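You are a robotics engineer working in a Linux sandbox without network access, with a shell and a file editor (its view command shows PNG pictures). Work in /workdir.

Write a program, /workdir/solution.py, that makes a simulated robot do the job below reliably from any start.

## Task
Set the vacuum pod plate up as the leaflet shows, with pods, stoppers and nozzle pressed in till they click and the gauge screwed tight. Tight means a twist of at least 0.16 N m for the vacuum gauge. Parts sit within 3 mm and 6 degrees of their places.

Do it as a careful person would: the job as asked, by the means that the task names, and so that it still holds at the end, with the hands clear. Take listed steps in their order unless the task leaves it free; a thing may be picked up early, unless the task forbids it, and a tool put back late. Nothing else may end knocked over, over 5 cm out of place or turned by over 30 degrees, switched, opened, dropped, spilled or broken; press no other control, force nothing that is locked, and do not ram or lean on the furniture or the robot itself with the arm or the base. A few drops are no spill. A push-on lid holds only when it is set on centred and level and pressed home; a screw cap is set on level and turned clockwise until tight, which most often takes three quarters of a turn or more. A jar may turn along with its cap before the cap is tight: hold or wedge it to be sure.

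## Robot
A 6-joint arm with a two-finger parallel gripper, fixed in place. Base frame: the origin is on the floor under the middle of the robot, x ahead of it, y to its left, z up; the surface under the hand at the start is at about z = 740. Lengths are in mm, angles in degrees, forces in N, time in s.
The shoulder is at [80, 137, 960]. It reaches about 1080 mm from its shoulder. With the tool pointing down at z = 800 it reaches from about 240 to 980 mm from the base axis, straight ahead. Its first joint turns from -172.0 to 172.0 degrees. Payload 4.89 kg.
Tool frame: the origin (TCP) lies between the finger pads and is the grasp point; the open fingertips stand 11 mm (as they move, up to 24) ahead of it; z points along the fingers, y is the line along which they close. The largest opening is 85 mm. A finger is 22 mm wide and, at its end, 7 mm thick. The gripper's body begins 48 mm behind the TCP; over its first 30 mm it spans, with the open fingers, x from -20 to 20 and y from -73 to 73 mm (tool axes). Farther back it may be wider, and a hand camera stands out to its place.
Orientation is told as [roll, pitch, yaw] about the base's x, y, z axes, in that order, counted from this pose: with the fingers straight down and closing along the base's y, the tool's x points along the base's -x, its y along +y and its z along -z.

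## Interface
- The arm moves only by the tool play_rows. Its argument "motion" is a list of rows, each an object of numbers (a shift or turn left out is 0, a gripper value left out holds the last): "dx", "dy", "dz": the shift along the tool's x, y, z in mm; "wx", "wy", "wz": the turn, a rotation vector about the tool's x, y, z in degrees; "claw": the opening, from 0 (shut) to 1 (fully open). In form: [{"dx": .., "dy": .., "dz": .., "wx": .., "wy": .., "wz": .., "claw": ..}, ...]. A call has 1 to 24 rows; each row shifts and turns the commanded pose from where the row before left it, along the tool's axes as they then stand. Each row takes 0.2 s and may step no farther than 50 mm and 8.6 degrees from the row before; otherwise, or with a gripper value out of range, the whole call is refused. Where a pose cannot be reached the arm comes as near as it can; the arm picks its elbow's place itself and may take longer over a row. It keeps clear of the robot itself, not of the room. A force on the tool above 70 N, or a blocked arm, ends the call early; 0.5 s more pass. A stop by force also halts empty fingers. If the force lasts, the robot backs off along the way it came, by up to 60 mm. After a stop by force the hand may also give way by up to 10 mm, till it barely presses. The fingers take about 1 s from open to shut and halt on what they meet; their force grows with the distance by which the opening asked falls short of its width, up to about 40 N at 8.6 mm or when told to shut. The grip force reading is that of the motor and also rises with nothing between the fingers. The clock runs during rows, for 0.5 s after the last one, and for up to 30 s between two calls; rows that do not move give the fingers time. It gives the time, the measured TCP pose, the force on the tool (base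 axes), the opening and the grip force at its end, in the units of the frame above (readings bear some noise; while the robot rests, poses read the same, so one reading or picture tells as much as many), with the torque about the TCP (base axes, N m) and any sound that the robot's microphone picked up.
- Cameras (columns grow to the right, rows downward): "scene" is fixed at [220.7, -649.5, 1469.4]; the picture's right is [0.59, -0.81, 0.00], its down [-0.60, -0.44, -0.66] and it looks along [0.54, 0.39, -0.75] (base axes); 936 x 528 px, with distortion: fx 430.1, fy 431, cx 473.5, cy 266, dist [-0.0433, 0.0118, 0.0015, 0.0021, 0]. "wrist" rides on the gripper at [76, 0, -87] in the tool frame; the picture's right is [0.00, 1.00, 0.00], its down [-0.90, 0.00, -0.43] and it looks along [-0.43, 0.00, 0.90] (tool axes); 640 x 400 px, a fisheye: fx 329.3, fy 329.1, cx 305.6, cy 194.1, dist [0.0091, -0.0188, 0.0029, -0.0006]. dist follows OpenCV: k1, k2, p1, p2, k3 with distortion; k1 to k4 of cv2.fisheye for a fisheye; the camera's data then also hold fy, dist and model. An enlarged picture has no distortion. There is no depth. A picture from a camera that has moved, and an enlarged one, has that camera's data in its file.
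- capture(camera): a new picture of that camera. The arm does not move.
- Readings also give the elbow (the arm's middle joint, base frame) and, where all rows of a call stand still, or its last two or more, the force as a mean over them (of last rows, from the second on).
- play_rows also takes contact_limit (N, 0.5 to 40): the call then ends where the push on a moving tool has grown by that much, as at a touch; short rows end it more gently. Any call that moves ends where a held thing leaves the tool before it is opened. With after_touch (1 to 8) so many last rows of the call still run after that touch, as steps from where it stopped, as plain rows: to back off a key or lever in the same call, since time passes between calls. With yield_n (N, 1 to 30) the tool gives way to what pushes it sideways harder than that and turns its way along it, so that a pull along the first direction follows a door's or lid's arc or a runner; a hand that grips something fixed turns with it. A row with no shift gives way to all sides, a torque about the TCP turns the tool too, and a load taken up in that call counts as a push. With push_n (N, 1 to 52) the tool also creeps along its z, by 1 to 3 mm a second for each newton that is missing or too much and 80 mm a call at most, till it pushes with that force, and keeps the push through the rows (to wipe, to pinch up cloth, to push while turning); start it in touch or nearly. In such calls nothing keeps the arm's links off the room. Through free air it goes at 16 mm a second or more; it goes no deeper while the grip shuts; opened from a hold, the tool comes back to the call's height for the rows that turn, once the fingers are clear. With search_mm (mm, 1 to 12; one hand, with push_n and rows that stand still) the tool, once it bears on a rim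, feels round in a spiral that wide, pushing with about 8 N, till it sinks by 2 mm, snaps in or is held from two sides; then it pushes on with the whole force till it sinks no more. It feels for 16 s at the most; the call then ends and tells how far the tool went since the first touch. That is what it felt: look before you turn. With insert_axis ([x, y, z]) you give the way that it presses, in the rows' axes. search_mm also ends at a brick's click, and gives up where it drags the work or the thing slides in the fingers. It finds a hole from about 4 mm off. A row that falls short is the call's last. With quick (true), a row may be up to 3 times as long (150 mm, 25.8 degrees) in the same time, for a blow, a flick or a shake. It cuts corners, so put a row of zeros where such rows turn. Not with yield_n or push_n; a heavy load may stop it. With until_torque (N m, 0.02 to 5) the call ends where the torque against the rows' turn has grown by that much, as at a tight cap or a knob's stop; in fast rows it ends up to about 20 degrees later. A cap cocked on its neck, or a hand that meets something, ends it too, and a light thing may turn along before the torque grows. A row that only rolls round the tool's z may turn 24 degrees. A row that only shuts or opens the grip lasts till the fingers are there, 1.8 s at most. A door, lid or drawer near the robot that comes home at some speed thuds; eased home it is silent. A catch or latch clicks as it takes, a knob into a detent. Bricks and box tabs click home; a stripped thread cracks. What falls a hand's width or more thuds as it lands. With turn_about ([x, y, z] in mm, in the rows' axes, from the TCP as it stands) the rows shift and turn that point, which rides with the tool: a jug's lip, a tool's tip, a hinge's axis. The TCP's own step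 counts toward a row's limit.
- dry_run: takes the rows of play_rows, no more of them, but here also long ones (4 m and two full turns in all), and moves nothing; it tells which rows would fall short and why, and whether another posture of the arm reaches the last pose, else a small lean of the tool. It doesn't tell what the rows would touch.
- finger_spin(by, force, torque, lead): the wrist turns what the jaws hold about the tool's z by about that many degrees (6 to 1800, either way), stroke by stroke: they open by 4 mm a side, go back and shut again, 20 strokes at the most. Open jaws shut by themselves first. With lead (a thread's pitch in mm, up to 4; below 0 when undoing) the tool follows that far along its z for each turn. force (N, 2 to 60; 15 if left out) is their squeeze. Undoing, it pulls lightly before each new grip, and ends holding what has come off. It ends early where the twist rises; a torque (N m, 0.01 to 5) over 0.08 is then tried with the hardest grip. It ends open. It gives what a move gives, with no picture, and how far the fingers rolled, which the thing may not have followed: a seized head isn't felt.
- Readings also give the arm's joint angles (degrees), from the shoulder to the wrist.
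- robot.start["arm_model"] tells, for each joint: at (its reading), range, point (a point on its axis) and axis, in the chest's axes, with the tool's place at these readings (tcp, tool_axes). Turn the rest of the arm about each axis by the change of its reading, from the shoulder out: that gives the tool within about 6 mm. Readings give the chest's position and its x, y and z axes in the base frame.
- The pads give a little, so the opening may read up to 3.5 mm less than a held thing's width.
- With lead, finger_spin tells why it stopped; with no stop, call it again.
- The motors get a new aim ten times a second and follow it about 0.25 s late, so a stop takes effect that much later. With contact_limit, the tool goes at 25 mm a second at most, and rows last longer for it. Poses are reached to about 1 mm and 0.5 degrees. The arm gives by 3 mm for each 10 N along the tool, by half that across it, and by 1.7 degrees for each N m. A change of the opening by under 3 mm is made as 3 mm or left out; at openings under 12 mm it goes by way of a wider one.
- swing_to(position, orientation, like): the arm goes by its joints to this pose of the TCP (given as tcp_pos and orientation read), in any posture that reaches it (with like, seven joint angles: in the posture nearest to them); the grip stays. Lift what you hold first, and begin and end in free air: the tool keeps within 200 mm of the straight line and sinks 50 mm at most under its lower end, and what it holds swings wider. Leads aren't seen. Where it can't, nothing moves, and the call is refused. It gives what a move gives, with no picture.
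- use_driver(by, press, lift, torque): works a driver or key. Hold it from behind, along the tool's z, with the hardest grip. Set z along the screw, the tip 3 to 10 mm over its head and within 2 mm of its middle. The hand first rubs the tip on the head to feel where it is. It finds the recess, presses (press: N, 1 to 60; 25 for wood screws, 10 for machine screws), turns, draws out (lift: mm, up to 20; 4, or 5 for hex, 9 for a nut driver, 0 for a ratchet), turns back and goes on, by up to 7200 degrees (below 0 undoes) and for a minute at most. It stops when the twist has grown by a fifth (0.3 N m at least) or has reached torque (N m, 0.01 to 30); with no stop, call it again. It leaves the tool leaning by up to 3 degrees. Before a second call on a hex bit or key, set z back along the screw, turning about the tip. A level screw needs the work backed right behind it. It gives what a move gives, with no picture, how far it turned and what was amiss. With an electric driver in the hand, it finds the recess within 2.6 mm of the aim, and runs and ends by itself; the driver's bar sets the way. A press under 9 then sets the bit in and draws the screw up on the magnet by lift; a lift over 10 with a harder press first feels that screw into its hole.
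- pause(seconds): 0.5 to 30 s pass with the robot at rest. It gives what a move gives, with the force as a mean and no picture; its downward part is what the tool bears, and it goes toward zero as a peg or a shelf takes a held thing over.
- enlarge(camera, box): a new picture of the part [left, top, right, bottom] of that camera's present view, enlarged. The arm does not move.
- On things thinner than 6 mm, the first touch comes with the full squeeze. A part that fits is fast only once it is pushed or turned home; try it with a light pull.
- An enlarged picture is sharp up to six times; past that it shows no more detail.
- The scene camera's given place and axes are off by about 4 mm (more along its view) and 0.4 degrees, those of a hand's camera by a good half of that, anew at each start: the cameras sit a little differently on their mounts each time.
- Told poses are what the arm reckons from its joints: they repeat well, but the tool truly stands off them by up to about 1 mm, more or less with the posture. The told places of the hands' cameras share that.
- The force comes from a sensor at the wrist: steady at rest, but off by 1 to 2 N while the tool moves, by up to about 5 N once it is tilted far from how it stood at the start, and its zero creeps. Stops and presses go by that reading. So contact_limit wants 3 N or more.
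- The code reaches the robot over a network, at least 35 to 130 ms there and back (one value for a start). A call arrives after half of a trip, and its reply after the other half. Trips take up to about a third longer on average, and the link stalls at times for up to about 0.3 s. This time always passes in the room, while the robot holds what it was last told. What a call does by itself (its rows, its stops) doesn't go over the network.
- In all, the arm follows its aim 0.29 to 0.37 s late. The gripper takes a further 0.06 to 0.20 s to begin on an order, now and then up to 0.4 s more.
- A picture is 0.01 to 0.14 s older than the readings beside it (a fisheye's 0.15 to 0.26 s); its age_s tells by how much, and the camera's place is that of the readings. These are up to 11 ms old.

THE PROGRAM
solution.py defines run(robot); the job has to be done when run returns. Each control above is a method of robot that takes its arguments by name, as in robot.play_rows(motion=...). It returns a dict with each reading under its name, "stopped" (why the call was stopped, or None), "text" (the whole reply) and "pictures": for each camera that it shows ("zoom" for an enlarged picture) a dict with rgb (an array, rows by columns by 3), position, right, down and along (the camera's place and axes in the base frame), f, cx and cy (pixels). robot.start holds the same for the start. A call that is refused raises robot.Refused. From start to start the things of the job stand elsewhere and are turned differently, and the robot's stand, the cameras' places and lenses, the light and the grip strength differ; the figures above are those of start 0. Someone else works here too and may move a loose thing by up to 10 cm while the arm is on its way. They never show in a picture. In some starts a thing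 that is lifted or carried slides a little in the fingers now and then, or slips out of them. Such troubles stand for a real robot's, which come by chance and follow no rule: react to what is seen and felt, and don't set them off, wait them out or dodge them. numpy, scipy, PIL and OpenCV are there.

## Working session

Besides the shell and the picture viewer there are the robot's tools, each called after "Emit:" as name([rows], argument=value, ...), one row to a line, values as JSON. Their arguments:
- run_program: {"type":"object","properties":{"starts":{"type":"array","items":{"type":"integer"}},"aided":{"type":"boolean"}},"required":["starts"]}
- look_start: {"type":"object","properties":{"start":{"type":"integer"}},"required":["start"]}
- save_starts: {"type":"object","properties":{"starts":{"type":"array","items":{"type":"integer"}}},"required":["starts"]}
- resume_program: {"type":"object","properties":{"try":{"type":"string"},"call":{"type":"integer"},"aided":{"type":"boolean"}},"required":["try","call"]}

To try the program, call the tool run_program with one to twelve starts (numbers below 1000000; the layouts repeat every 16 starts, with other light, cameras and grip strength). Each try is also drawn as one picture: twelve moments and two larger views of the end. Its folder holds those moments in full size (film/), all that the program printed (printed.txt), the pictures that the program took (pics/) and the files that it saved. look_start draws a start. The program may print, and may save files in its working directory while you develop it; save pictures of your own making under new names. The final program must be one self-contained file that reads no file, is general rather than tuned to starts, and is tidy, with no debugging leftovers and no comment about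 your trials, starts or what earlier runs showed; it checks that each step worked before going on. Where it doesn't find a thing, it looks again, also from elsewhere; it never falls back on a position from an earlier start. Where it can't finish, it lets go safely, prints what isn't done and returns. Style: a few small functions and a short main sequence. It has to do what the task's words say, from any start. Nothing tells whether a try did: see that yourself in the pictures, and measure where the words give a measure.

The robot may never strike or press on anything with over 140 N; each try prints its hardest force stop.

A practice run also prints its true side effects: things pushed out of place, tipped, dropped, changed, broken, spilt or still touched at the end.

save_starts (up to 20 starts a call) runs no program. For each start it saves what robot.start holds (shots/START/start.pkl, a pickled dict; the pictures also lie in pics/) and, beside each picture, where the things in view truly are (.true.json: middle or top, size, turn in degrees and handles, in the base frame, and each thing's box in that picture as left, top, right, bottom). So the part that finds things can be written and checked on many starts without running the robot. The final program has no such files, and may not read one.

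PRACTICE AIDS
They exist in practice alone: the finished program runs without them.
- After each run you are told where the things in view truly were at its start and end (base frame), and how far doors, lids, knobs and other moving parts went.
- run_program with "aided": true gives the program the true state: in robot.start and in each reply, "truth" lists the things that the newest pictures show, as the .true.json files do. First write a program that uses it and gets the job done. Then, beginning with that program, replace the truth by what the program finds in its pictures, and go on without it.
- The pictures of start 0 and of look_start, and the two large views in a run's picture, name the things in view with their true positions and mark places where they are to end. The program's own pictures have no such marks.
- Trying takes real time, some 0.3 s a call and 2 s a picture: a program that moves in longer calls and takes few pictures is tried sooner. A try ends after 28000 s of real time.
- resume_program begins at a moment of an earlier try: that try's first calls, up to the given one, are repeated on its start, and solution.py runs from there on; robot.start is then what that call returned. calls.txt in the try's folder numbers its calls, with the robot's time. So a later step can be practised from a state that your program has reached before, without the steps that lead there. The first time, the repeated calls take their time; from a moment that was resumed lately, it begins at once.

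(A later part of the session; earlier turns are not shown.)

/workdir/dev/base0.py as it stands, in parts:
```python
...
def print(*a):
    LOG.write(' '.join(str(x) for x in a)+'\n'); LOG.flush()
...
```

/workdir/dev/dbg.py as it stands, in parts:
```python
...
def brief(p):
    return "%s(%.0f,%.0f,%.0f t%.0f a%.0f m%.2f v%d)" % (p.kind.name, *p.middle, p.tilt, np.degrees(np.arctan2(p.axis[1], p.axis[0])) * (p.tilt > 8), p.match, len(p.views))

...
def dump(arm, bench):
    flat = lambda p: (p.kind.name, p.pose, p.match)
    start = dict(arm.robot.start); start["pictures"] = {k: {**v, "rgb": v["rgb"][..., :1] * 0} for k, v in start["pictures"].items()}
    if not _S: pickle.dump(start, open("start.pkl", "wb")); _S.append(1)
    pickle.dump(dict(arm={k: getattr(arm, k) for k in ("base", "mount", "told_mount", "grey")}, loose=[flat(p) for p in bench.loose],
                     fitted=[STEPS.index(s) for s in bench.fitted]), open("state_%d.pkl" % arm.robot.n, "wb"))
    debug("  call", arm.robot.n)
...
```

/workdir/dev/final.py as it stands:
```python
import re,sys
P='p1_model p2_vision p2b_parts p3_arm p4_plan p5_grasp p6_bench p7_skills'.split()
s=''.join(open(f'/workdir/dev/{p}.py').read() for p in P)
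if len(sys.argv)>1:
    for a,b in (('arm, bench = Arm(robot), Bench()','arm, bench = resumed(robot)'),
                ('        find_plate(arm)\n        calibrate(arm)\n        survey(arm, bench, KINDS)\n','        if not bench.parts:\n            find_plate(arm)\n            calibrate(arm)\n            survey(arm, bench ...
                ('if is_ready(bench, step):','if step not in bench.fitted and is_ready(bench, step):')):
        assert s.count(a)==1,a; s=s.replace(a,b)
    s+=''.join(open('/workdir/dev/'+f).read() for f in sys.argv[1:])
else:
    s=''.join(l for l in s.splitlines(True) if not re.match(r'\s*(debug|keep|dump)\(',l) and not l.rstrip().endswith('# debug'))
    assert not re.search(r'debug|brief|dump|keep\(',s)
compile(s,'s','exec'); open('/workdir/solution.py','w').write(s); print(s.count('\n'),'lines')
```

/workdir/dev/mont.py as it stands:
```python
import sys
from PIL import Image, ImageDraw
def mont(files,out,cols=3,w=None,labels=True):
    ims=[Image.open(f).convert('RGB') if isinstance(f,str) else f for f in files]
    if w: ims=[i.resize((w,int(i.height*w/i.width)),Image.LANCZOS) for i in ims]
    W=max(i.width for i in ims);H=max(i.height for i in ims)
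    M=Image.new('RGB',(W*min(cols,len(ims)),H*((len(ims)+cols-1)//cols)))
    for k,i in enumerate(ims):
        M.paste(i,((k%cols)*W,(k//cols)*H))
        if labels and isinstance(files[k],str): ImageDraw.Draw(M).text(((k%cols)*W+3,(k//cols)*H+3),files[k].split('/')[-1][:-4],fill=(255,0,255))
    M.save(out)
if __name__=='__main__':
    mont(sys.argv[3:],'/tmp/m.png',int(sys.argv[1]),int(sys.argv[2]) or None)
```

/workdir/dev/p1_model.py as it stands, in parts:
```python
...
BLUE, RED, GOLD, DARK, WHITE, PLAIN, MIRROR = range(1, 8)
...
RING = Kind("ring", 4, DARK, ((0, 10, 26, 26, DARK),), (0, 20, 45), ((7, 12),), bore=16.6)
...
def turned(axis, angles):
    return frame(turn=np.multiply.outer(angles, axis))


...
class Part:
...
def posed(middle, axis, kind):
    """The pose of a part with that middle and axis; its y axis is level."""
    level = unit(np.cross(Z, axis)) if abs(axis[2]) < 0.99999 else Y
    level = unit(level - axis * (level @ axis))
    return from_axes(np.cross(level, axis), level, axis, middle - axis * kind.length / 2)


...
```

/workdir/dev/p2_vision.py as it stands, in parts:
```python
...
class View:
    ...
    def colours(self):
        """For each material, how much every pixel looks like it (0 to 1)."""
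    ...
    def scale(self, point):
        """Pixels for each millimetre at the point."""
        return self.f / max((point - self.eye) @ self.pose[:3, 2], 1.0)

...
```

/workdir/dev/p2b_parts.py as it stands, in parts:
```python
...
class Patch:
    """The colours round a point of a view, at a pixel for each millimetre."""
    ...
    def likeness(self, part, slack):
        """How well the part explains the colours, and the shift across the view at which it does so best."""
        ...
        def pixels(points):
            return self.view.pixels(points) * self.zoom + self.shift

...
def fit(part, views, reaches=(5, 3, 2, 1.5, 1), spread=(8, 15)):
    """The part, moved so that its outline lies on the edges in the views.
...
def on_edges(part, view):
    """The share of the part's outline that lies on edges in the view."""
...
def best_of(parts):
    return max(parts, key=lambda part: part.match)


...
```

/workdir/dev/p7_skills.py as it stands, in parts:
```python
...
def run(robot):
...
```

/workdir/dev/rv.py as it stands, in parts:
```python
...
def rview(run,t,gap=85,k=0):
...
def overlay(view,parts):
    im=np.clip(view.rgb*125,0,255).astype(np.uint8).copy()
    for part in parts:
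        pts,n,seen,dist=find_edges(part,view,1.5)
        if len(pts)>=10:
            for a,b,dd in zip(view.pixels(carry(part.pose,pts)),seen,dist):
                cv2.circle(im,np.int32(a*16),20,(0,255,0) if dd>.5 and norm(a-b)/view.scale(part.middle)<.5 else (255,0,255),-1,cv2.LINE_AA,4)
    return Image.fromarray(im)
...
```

```bash
cd /workdir/dev; cat > t37.py <<'E'
from t17 import *
import t17
globals().update(t17.__dict__)
R='023_start54'
ts=[861.9,871.5,876.7,891.8,899.2,1176.4,1287.5]
V=[rview(R,t) for t in ts]
best=best_of(fit(Part(RING,posed(np.array([x,y,26.]),turned(Z,a)[:3,:3]@turned(Y,t)[:3,2],RING)),[V[0],V[1],V[3],V[4]],(3,2,1.5,1),(2,8)) for x in (-49,) for y in (-54,-51,-48) for a in (173,) for t in (89,))
print(brief(best))
fs=[]
for t,v in zip(ts,V):
    p=fit(best,[v],(2,1),(1,2)); print(t,'%.2f'%v.scale(best.middle),'m%.2f'%p.match,'edge%.2f'%on_edges(p,v),'like %.2f'%Patch(v,p.middle,RING).likeness(p,1)[0])
    c=v.pixels(p.middle); h=60*v.scale(p.middle); box=(c[0]-h,c[1]-h,c[0]+h,c[1]+h)
    overlay(v,[p]).crop(box).resize((400,400)).save('/tmp/b%d.png'%len(fs)); 
    Image.fromarray(np.uint8(v.colours[DARK]*255)).convert('RGB').crop(box).resize((400,400)).save('/tmp/c%d.png'%len(fs)); fs.append(len(fs))
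import subprocess; subprocess.run(['python3','mont.py','5','380']+['/tmp/%s%d.png'%(k,i) for k in 'bc' for i in range(5)])
pickle.dump(best.pose,open('/tmp/edge.pkl','wb'))
E
python3 t37.py
```

```text
ring(-48.5,-50.6,26.0 t90 a168 m0.59 v4)
861.9 1.24 m0.62 edge0.93 like 0.41
871.5 1.22 m0.60 edge0.96 like 0.37
876.7 1.31 m0.67 edge0.89 like 0.51
891.8 1.22 m0.67 edge0.89 like 0.50
899.2 2.32 m0.68 edge0.99 like 0.47
1176.4 1.22 m0.58 edge0.84 like 0.40
1287.5 1.18 m0.56 edge0.80 like 0.39
```

View /tmp/m.png

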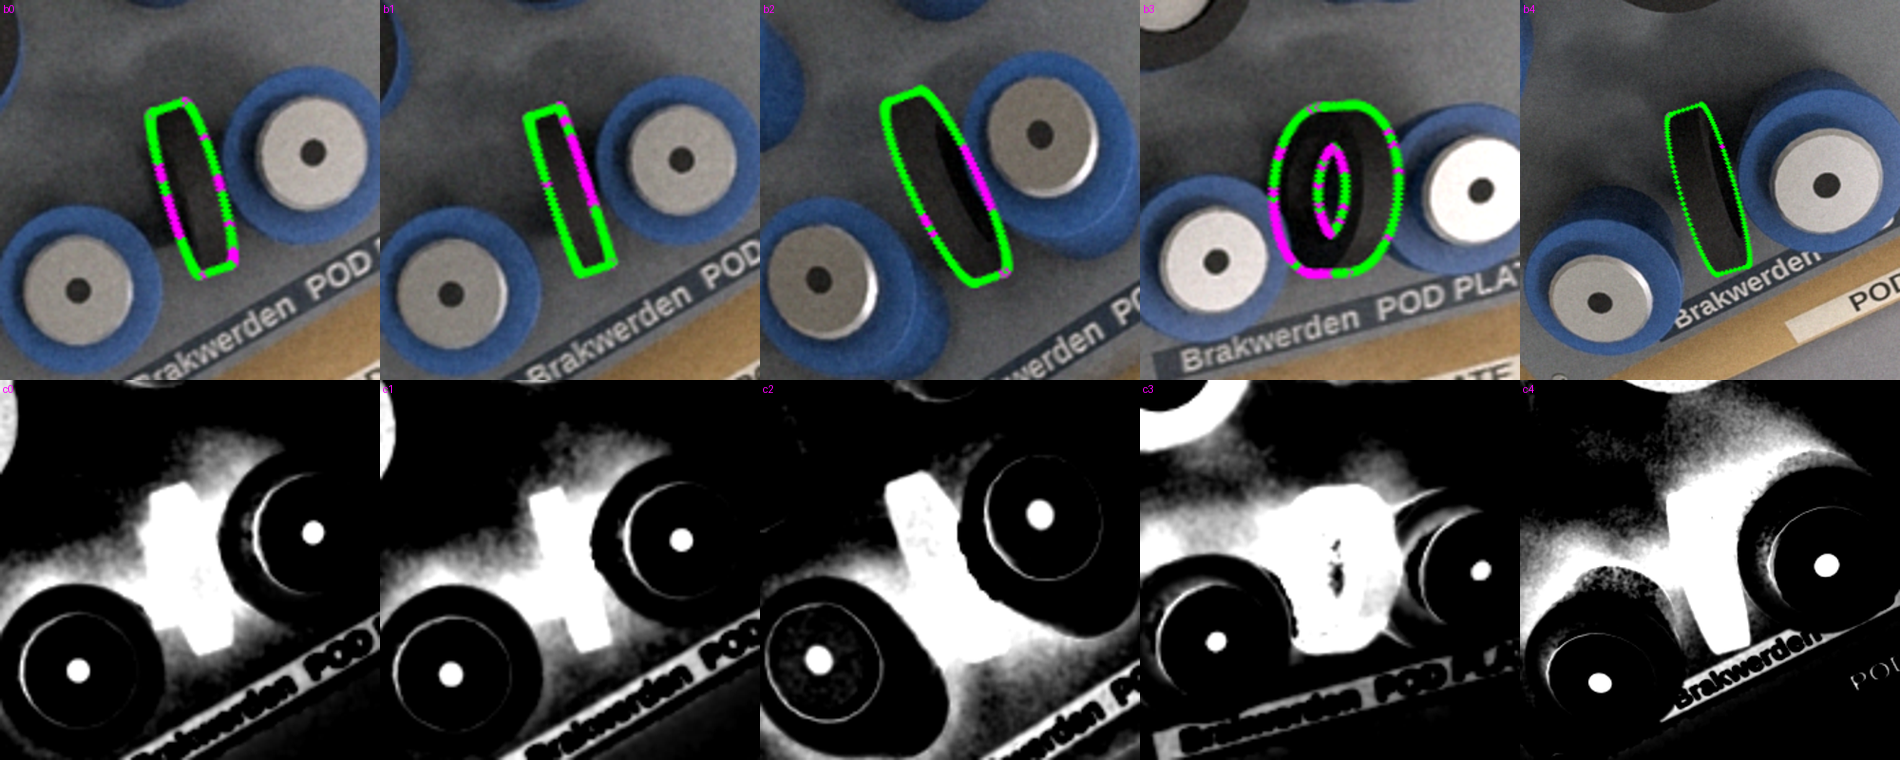

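```bash
cd /workdir/dev; python3 final.py; cd ..; python3 -m pyflakes solution.py 2>/dev/null; awk 'length>120' solution.py; grep -nE "open\(|pickle|imread|imwrite|truth|print\(" solution.py; grep -n "#" solution.py | grep -v "\-\-\-\-\-" | cut -c1-150; md5sum solution.py; cp solution.py dev/final_v1.py
```

```text
1667 lines
1629:            print(f"{step}: {trouble}")
1665:        print(f"Stopped: {trouble}")
1667:    print(f"Not done: {'; '.join(undone)}." if undone else "All parts are fitted and checked.")
28:    shape: tuple       # slices: (z from, z to, radius from, radius to, material)
29:    tilts: tuple       # the tilts at which it comes to rest
30:    grips: tuple       # (z, width) where the pads can take it
93:SUPPORTS = np.array([[(-620, -430, -200), (1500, 400, TABLE_TOP)],    # table
94:                     [(-400, -155, -40), (400, 145, BOARD_TOP)],      # board
95:                     [(-390, -80, -40), (-220, 140, -10)],            # pod rack
96:                     [(215, 79, -40), (390, 129, -10)],               # small rack
97:                     [(-160, -110, -40), (160, 110, 0)]], float)      # plate
98:ROOM = np.array([[(116, -74, 0), (140, -50, 15)],                     # stud
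99:                 [(-211, 159, -40), (211, 353, -34)],                 # leaflet's foot
100:                 [(-150, 280, -40), (150, 353, 170)],                 # its prop
101:                 [(-900, -2000, -800), (-605, 600, 1500)],            # side wall
102:                 [(-900, 372, -800), (1500, 600, 1500)],              # back wall
103:                 [(-540, 75, 600), (700, 400, 900)],                  # shelf
104:                 [(-540, 200, 440), (700, 400, 600)],                 # its brackets
105:                 [(605, -430, -40), (1500, 150, 90)],                 # things on the next bench
106:                 [(605, 90, -40), (1500, 400, 290)]], float)          # leaflets on it
170:    views: tuple = ()      # the pictures that the pose rests on
247:                  np.c_[circle(28, -108, 10), np.full(10, 14)],              # the housing's rim
248:                  grid((0,), (0,), np.arange(-130, -280, -24), (46,)),       # housing and last joint
249:                  [(82, 0, -96, 26), (58, 0, -110, 14)],                     # camera and its strut
250:                  grid((-43,), (-8, 8), (-90, -108), (19,))])                # box opposite it
727:TROUBLES = (Setback, ValueError, cv2.error)     # a picture that makes no sense is a setback, too
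741:STIFFNESS = 2.4     # N for each mm that the tool is held back
754:        self.grey = 128.0       # the plate's colour in the hand camera
755:        self.grasp = None       # what the fingers hold, and how
987:BACK_OFF = 55           # where a straight approach begins
988:LIFT = 45               # how far a part is lifted straight up
989:UPRIGHT = 25            # tilts under this need no regrasp
990:CLEAR = 1.0             # the least room that the fingers need
1170:        self.mishaps = []       # tool poses at which a grasp has failed
1356:        fits.append((on_edges(part, view) * (part.match > 0.45) + 0.1 * (not fits), part))    # glare spoils the colours
1434:    foot: float     # the height of the part's lower end when it is home,
1435:    entry: float    # where it first meets the work,
1436:    inside: float   # and below which it has found its way in
1547:        if foot_height(arm) > step.inside and kind is not RING:     # a ring would be dragged out of the fingers
3004bd0e3793d3bc18f4473061bf11da  solution.pygrep: warning: stray \ before -
grep: warning: stray \ before -
grep: warning: stray \ before -
grep: warning: stray \ before -
```

Emit:
run_program(starts=[80,81,82,83,84,85,86,87])

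```text
start 80: the program ran to its end; ended at 1061 s after 565 calls; force stops 0; side effects: none; picture: runs/028_start80/film.png
truly, at the start (base frame, mm): seal ring middle [459.0, -315.0, 752.0], turned 148.0 degrees; seal ring middle [466.0, -186.0, 754.0], turned -166.0 degrees; seal ring middle [555.0, -462.0, 753.0], turned -159.0 degrees; seal ring middle [577.0, -338.0, 754.0], turned 86.0 degrees; stop pin middle [565.0, 300.0, 788.0], turned -90.0 degrees; stop pin middle [565.0, 240.0, 788.0], turned -90.0 degrees; stop pin middle [565.0, 180.0, 788.0], turned -90.0 degrees; vacuum pod middle [472.0, 285.0, 777.0], turned 27.0 degrees; vacuum pod middle [647.0, 427.0, 768.0], turned 27.0 degrees; vacuum pod middle [433.0, -56.0, 764.0], turned -101.0 degrees; vacuum pod middle [796.0, 253.0, 764.0], turned 82.0 degrees; port stopper middle [671.0, -405.0, 761.0], turned 103.0 degrees; port stopper middle [456.0, -413.0, 755.0], turned 177.0 degrees; hose nozzle middle [642.0, -404.0, 761.0], turned 153.0 degrees; vacuum gauge middle [676.0, -350.0, 765.0], turned 178.0 degrees; cracked rubber mount middle [408.0, -705.0, 768.0], turned -90.0 degrees
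truly, at the end (base frame, mm): seal ring middle [560.0, 35.0, 819.0], turned -160.0 degrees; seal ring middle [644.0, 36.0, 819.0], turned -149.0 degrees; seal ring middle [559.0, -44.0, 819.0], turned -122.0 degrees; seal ring middle [645.0, -45.0, 819.0], turned 79.0 degrees; stop pin middle [601.0, 84.0, 799.0], turned -160.0 degrees; stop pin middle [709.0, -45.0, 799.0], turned -90.0 degrees; stop pin middle [710.0, 36.0, 799.0], turned -79.0 degrees; vacuum pod middle [645.0, 35.0, 793.0], turned -2.0 degrees; vacuum pod middle [560.0, -44.0, 793.0], turned -112.0 degrees; vacuum pod middle [645.0, -45.0, 793.0], turned -12.0 degrees; vacuum pod middle [560.0, 36.0, 793.0], turned -44.0 degrees; port stopper middle [559.0, -124.0, 779.0], turned 98.0 degrees; port stopper middle [644.0, -125.0, 779.0], turned -145.0 degrees; hose nozzle middle [679.0, -188.0, 791.0], turned -148.0 degrees; vacuum gauge middle [557.0, -187.0, 798.0], turned 179.0 degrees; pod plate middle [619.0, -60.0, 770.0], turned -90.0 degrees
All parts are fitted and checked.

start 81: the program ran to its end; ended at 855 s after 444 calls; force stops 0; side effects: none; picture: runs/028_start81/film.png
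truly, at the start (base frame, mm): seal ring middle [494.0, -286.0, 754.0], turned -141.0 degrees; seal ring middle [505.0, -385.0, 754.0], turned -90.0 degrees; seal ring middle [590.0, -300.0, 754.0], turned -90.0 degrees; seal ring middle [658.0, -455.0, 754.0], turned -33.0 degrees; stop pin middle [565.0, 300.0, 788.0], turned -90.0 degrees; stop pin middle [565.0, 240.0, 788.0], turned -90.0 degrees; stop pin middle [565.0, 180.0, 788.0], turned -90.0 degrees; vacuum pod middle [508.0, 170.0, 777.0], turned -159.0 degrees; vacuum pod middle [725.0, 290.0, 781.0], turned -90.0 degrees; vacuum pod middle [493.0, 271.0, 777.0], turned -157.0 degrees; vacuum pod middle [725.0, 200.0, 781.0], turned -90.0 degrees; port stopper middle [564.0, -423.0, 764.0], turned 111.0 degrees; port stopper middle [649.0, -285.0, 764.0], turned -85.0 degrees; hose nozzle middle [766.0, -564.0, 752.0], turned -80.0 degrees; vacuum gauge middle [469.0, -453.0, 765.0], turned 7.0 degrees; pod plate middle [620.0, -60.0, 770.0], turned -90.0 degrees
truly, at the end (base frame, mm): seal ring middle [646.0, -45.0, 819.0], turned -142.0 degrees; seal ring middle [560.0, 35.0, 819.0], turned -38.0 degrees; seal ring middle [645.0, 35.0, 819.0], turned -62.0 degrees; seal ring middle [560.0, -45.0, 819.0], turned 23.0 degrees; stop pin middle [602.0, 83.0, 799.0], turned -163.0 degrees; stop pin middle [710.0, -45.0, 799.0], turned -92.0 degrees; stop pin middle [710.0, 35.0, 799.0], turned -74.0 degrees; vacuum pod middle [645.0, -45.0, 793.0], turned -179.0 degrees; vacuum pod middle [560.0, -45.0, 793.0], turned -110.0 degrees; vacuum pod middle [560.0, 35.0, 793.0], turned -177.0 degrees; vacuum pod middle [645.0, 35.0, 793.0], turned -102.0 degrees; port stopper middle [560.0, -125.0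, 779.0], turned 146.0 degrees; port stopper middle [645.0, -125.0, 779.0], turned -68.0 degrees; hose nozzle middle [681.0, -188.0, 791.0], turned -143.0 degrees; vacuum gauge middle [558.0, -188.0, 798.0], turned 28.0 degrees; pod plate middle [620.0, -60.0, 770.0], turned -90.0 degrees
All parts are fitted and checked.

start 82: the program ran to its end; ended at 1024 s after 519 calls; force stops 0; side effects: none; picture: runs/028_start82/film.png
truly, at the start (base frame, mm): seal ring middle [455.0, -165.0, 751.0], turned 179.0 degrees; seal ring middle [507.0, -267.0, 754.0], turned -96.0 degrees; seal ring middle [457.0, -409.0, 751.0], turned -91.0 degrees; seal ring middle [585.0, -349.0, 754.0], turned -105.0 degrees; stop pin middle [565.0, 350.0, 788.0], turned -90.0 degrees; stop pin middle [565.0, 290.0, 788.0], turned -90.0 degrees; stop pin middle [565.0, 230.0, 788.0], turned -90.0 degrees; vacuum pod middle [494.0, 304.0, 777.0], turned 164.0 degrees; vacuum pod middle [499.0, 384.0, 777.0], turned -119.0 degrees; vacuum pod middle [470.0, 203.0, 777.0], turned 95.0 degrees; vacuum pod middle [725.0, 250.0, 781.0], turned -90.0 degrees; port stopper middle [811.0, -296.0, 755.0], turned -34.0 degrees; port stopper middle [673.0, -299.0, 764.0], turned -166.0 degrees; hose nozzle middle [601.0, -241.0, 761.0], turned 105.0 degrees; vacuum gauge middle [667.0, -353.0, 765.0], turned 88.0 degrees
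truly, at the end (base frame, mm): seal ring middle [645.0, 85.0, 819.0], turned -112.0 degrees; seal ring middle [646.0, 5.0, 819.0], turned -62.0 degrees; seal ring middle [560.0, 5.0, 819.0], turned -37.0 degrees; seal ring middle [560.0, 85.0, 819.0], turned -77.0 degrees; stop pin middle [603.0, 133.0, 799.0], turned -170.0 degrees; stop pin middle [710.0, 5.0, 799.0], turned -92.0 degrees; stop pin middle [710.0, 85.0, 799.0], turned -39.0 degrees; vacuum pod middle [560.0, 85.0, 793.0], turned 142.0 degrees; vacuum pod middle [560.0, 5.0, 793.0], turned 161.0 degrees; vacuum pod middle [645.0, 5.0, 793.0], turned 95.0 degrees; vacuum pod middle [645.0, 85.0, 793.0], turned -105.0 degrees; port stopper middle [560.0, -75.0, 779.0], turned -161.0 degrees; port stopper middle [645.0, -75.0, 779.0], turned -146.0 degrees; hose nozzle middle [680.0, -138.0, 791.0], turned -139.0 degrees; vacuum gauge middle [558.0, -138.0, 798.0], turned -174.0 degrees; pod plate middle [620.0, -10.0, 770.0], turned -90.0 degrees
gauge at (128, -62): the gauge has moved
All parts are fitted and checked.

start 83: the program ran to its end; ended at 937 s after 474 calls; force stops 0; side effects: none; picture: runs/028_start83/film.png
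truly, at the start (base frame, mm): seal ring middle [559.0, -365.0, 752.0], turned 105.0 degrees; seal ring middle [558.0, -469.0, 752.0], turned -13.0 degrees; seal ring middle [667.0, -399.0, 754.0], turned 89.0 degrees; seal ring middle [637.0, -566.0, 752.0], turned 57.0 degrees; stop pin middle [665.0, 200.0, 788.0], turned -90.0 degrees; stop pin middle [665.0, 140.0, 788.0], turned -90.0 degrees; stop pin middle [665.0, 80.0, 788.0], turned -90.0 degrees; vacuum pod middle [837.0, 272.0, 764.0], turned 2.0 degrees; vacuum pod middle [556.0, 114.0, 768.0], turned 59.0 degrees; vacuum pod middle [590.0, 235.0, 777.0], turned -23.0 degrees; vacuum pod middle [825.0, 100.0, 781.0], turned -90.0 degrees; port stopper middle [825.0, -400.0, 768.0], turned -90.0 degrees; port stopper middle [620.0, -497.0, 764.0], turned 146.0 degrees; hose nozzle middle [784.0, -424.0, 761.0], turned -89.0 degrees; vacuum gauge middle [698.0, -485.0, 765.0], turned -26.0 degrees
truly, at the end (base frame, mm): seal ring middle [745.0, -65.0, 819.0], turned 159.0 degrees; seal ring middle [660.0, -65.0, 819.0], turned 37.0 degrees; seal ring middle [745.0, -145.0, 819.0], turned 113.0 degrees; seal ring middle [661.0, -145.0, 819.0], turned 99.0 degrees; stop pin middle [702.0, -17.0, 799.0], turned -152.0 degrees; stop pin middle [810.0, -145.0, 799.0], turned -113.0 degrees; stop pin middle [810.0, -65.0, 799.0], turned -74.0 degrees; vacuum pod middle [660.0, -145.0, 793.0], turned -2.0 degrees; vacuum pod middle [745.0, -145.0, 793.0], turned 38.0 degrees; vacuum pod middle [660.0, -65.0, 793.0], turned -62.0 degrees; vacuum pod middle [745.0, -65.0, 793.0], turned -101.0 degrees; port stopper middle [745.0, -225.0, 779.0], turned -81.0 degrees; port stopper middle [660.0, -225.0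, 779.0], turned 162.0 degrees; hose nozzle middle [781.0, -288.0, 791.0], turned 158.0 degrees; vacuum gauge middle [658.0, -288.0, 798.0], turned 10.0 degrees; pod plate middle [720.0, -160.0, 770.0], turned -90.0 degrees
All parts are fitted and checked.

start 84: the program ran to its end; ended at 1340 s after 687 calls; force stops 0; side effects: none; picture: runs/028_start84/film.png
truly, at the start (base frame, mm): seal ring middle [505.0, -300.0, 754.0], turned -90.0 degrees; seal ring middle [505.0, -385.0, 754.0], turned -90.0 degrees; seal ring middle [603.0, -298.0, 754.0], turned 134.0 degrees; seal ring middle [550.0, -466.0, 752.0], turned -106.0 degrees; stop pin middle [565.0, 300.0, 788.0], turned -90.0 degrees; stop pin middle [565.0, 240.0, 788.0], turned -90.0 degrees; stop pin middle [565.0, 180.0, 788.0], turned -90.0 degrees; vacuum pod middle [640.0, 290.0, 781.0], turned -90.0 degrees; vacuum pod middle [485.0, 302.0, 777.0], turned 82.0 degrees; vacuum pod middle [640.0, 200.0, 781.0], turned -90.0 degrees; vacuum pod middle [798.0, 252.0, 764.0], turned -75.0 degrees; port stopper middle [845.0, -394.0, 753.0], turned 92.0 degrees; port stopper middle [752.0, -252.0, 764.0], turned 85.0 degrees; hose nozzle middle [683.0, -328.0, 761.0], turned -98.0 degrees; vacuum gauge middle [666.0, -406.0, 765.0], turned -148.0 degrees; pod plate middle [620.0, -60.0, 770.0], turned -90.0 degrees
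truly, at the end (base frame, mm): seal ring middle [645.0, -44.0, 819.0], turned -57.0 degrees; seal ring middle [560.0, 35.0, 819.0], turned -67.0 degrees; seal ring middle [645.0, 35.0, 819.0], turned 162.0 degrees; seal ring middle [560.0, -44.0, 819.0], turned -65.0 degrees; stop pin middle [602.0, 84.0, 799.0], turned -160.0 degrees; stop pin middle [710.0, -45.0, 799.0], turned -94.0 degrees; stop pin middle [709.0, 35.0, 799.0], turned -80.0 degrees; vacuum pod middle [645.0, -45.0, 793.0], turned -82.0 degrees; vacuum pod middle [560.0, -45.0, 793.0], turned -161.0 degrees; vacuum pod middle [645.0, 35.0, 793.0], turned -109.0 degrees; vacuum pod middle [560.0, 35.0, 793.0], turned -113.0 degrees; port stopper middle [560.0, -125.0, 779.0], turned -128.0 degrees; port stopper middle [645.0, -125.0, 779.0], turned 86.0 degrees; hose nozzle middle [680.0, -188.0, 791.0], turned 125.0 degrees; vacuum gauge middle [558.0, -188.0, 798.0], turned -161.0 degrees; pod plate middle [620.0, -60.0, 770.0], turned -90.0 degrees
stopper at (65, -60): the stopper has moved
pod at (-15, 25): the arm stopped on its way (stopped in row 7: the held thing left the tool; the commanded pose is now the measured one)
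pod at (-15, 25): the pod could not be lifted (stopped in row 4: the held thing left the tool; the commanded pose is now the measured one)
pod at (-15, -60): the pod could not be lifted (stopped in row 4: the held thing left the tool; the commanded pose is now the measured one)
All parts are fitted and checked.

start 85: the program ran to its end; ended at 999 s after 518 calls; force stops 0; side effects: none; picture: runs/028_start85/film.png
truly, at the start (base frame, mm): seal ring middle [855.0, 54.0, 752.0], turned 86.0 degrees; seal ring middle [771.0, 85.0, 754.0], turned -45.0 degrees; seal ring middle [940.0, 150.0, 754.0], turned -69.0 degrees; seal ring middle [831.0, 145.0, 754.0], turned -45.0 degrees; stop pin middle [329.0, 612.0, 788.0], turned -45.0 degrees; stop pin middle [371.0, 569.0, 788.0], turned -45.0 degrees; stop pin middle [414.0, 527.0, 788.0], turned -45.0 degrees; vacuum pod middle [276.0, 736.0, 768.0], turned 145.0 degrees; vacuum pod middle [441.0, 816.0, 764.0], turned -2.0 degrees; vacuum pod middle [385.0, 454.0, 777.0], turned -109.0 degrees; vacuum pod middle [240.0, 593.0, 768.0], turned 45.0 degrees; port stopper middle [591.0, 187.0, 752.0], turned -77.0 degrees; port stopper middle [803.0, 204.0, 764.0], turned -148.0 degrees; hose nozzle middle [699.0, 163.0, 761.0], turned 137.0 degrees; vacuum gauge middle [861.0, 234.0, 765.0], turned -131.0 degrees; pod plate middle [622.0, 396.0, 770.0], turned -45.0 degrees
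truly, at the end (base frame, mm): seal ring middle [569.0, 364.0, 819.0], turned 127.0 degrees; seal ring middle [630.0, 424.0, 819.0], turned -17.0 degrees; seal ring middle [513.0, 421.0, 819.0], turned -73.0 degrees; seal ring middle [573.0, 481.0, 819.0], turned -14.0 degrees; stop pin middle [509.0, 485.0, 799.0], turned -115.0 degrees; stop pin middle [675.0, 470.0, 799.0], turned -35.0 degrees; stop pin middle [618.0, 527.0, 799.0], turned -36.0 degrees; vacuum pod middle [569.0, 364.0, 793.0], turned -27.0 degrees; vacuum pod middle [513.0, 421.0, 793.0], turned -8.0 degrees; vacuum pod middle [573.0, 481.0, 793.0], turned -121.0 degrees; vacuum pod middle [629.0, 424.0, 793.0], turned 15.0 degrees; port stopper middle [626.0, 308.0, 779.0], turned -65.0 degrees; port stopper middle [686.0, 368.0, 779.0], turned -135.0 degrees; hose nozzle middle [756.0, 348.0, 791.0], turned -30.0 degrees; vacuum gauge middle [669.0, 262.0, 798.0], turned -114.0 degrees; pod plate middle [622.0, 396.0, 770.0], turned -45.0 degrees
All parts are fitted and checked.

start 86: the program ran to its end; ended at 940 s after 506 calls; force stops 0; side effects: none; picture: runs/028_start86/film.png
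truly, at the start (base frame, mm): seal ring middle [576.0, -286.0, 754.0], turned 150.0 degrees; seal ring middle [564.0, -408.0, 751.0], turned -73.0 degrees; seal ring middle [690.0, -250.0, 754.0], turned -90.0 degrees; seal ring middle [676.0, -379.0, 754.0], turned 21.0 degrees; stop pin middle [665.0, 350.0, 788.0], turned -90.0 degrees; stop pin middle [665.0, 290.0, 788.0], turned -90.0 degrees; stop pin middle [665.0, 230.0, 788.0], turned -90.0 degrees; vacuum pod middle [588.0, 332.0, 777.0], turned 69.0 degrees; vacuum pod middle [743.0, 474.0, 768.0], turned 151.0 degrees; vacuum pod middle [740.0, 250.0, 781.0], turned -90.0 degrees; vacuum pod middle [577.0, 248.0, 777.0], turned -8.0 degrees; port stopper middle [750.0, -367.0, 764.0], turned 125.0 degrees; port stopper middle [830.0, -493.0, 752.0], turned 3.0 degrees; hose nozzle middle [949.0, -259.0, 752.0], turned -3.0 degrees; vacuum gauge middle [760.0, -295.0, 765.0], turned -90.0 degrees
truly, at the end (base frame, mm): seal ring middle [746.0, 5.0, 819.0], turned 145.0 degrees; seal ring middle [660.0, 4.0, 819.0], turned -21.0 degrees; seal ring middle [745.0, 85.0, 819.0], turned -63.0 degrees; seal ring middle [660.0, 85.0, 819.0], turned 73.0 degrees; stop pin middle [702.0, 133.0, 799.0], turned -62.0 degrees; stop pin middle [810.0, 5.0, 799.0], turned -112.0 degrees; stop pin middle [811.0, 85.0, 799.0], turned -172.0 degrees; vacuum pod middle [660.0, 85.0, 793.0], turned 49.0 degrees; vacuum pod middle [660.0, 5.0, 793.0], turned -73.0 degrees; vacuum pod middle [745.0, 85.0, 793.0], turned -100.0 degrees; vacuum pod middle [745.0, 5.0, 793.0], turned -35.0 degrees; port stopper middle [745.0, -75.0, 779.0], turned 146.0 degrees; port stopper middle [660.0, -75.0, 779.0], turned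 -12.0 degrees; hose nozzle middle [781.0, -138.0, 791.0], turned -114.0 degrees; vacuum gauge middle [658.0, -138.0, 798.0], turned -78.0 degrees; pod plate middle [720.0, -10.0, 770.0], turned -90.0 degrees
All parts are fitted and checked.

start 87: the program ran to its end; ended at 843 s after 439 calls; force stops 0; side effects: none; picture: runs/028_start87/film.png
truly, at the start (base frame, mm): seal ring middle [487.0, -188.0, 754.0], turned 102.0 degrees; seal ring middle [481.0, -337.0, 754.0], turned 38.0 degrees; seal ring middle [652.0, -197.0, 754.0], turned 118.0 degrees; seal ring middle [646.0, -294.0, 754.0], turned -66.0 degrees; stop pin middle [565.0, 400.0, 788.0], turned -90.0 degrees; stop pin middle [565.0, 340.0, 788.0], turned -90.0 degrees; stop pin middle [565.0, 280.0, 788.0], turned -90.0 degrees; vacuum pod middle [640.0, 390.0, 781.0], turned -90.0 degrees; vacuum pod middle [725.0, 390.0, 781.0], turned -90.0 degrees; vacuum pod middle [456.0, 332.0, 768.0], turned -105.0 degrees; vacuum pod middle [725.0, 300.0, 781.0], turned -90.0 degrees; port stopper middle [521.0, -269.0, 764.0], turned 123.0 degrees; port stopper middle [763.0, -350.0, 764.0], turned -9.0 degrees; hose nozzle middle [750.0, -153.0, 761.0], turned -60.0 degrees; vacuum gauge middle [561.0, -356.0, 765.0], turned -14.0 degrees; pod plate middle [620.0, 40.0, 770.0], turned -90.0 degrees
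truly, at the end (base frame, mm): seal ring middle [645.0, 55.0, 819.0], turned 84.0 degrees; seal ring middle [560.0, 56.0, 819.0], turned 83.0 degrees; seal ring middle [645.0, 135.0, 819.0], turned 147.0 degrees; seal ring middle [561.0, 135.0, 819.0], turned -23.0 degrees; stop pin middle [602.0, 183.0, 799.0], turned -160.0 degrees; stop pin middle [710.0, 55.0, 799.0], turned -95.0 degrees; stop pin middle [710.0, 135.0, 799.0], turned -74.0 degrees; vacuum pod middle [645.0, 55.0, 793.0], turned -120.0 degrees; vacuum pod middle [560.0, 55.0, 793.0], turned -109.0 degrees; vacuum pod middle [560.0, 135.0, 793.0], turned -105.0 degrees; vacuum pod middle [645.0, 135.0, 793.0], turned -99.0 degrees; port stopper middle [645.0, -25.0, 779.0], turned 156.0 degrees; port stopper middle [560.0, -25.0, 779.0], turned 27.0 degrees; hose nozzle middle [680.0, -88.0, 791.0], turned 83.0 degrees; vacuum gauge middle [558.0, -88.0, 798.0], turned 9.0 degrees; pod plate middle [620.0, 40.0, 770.0], turned -90.0 degrees
All parts are fitted and checked.
```

```bash
cd /workdir; md5sum solution.py dev/final_v1.py; wc -l solution.py; ls runs | tail -12
```

```text
3004bd0e3793d3bc18f4473061bf11da  solution.py
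3004bd0e3793d3bc18f4473061bf11da  dev/final_v1.py
1667 solution.py
024_start73
025_start73
026_start73
027_start59
028_start80
028_start81
028_start82
028_start83
028_start84
028_start85
028_start86
028_start87
```

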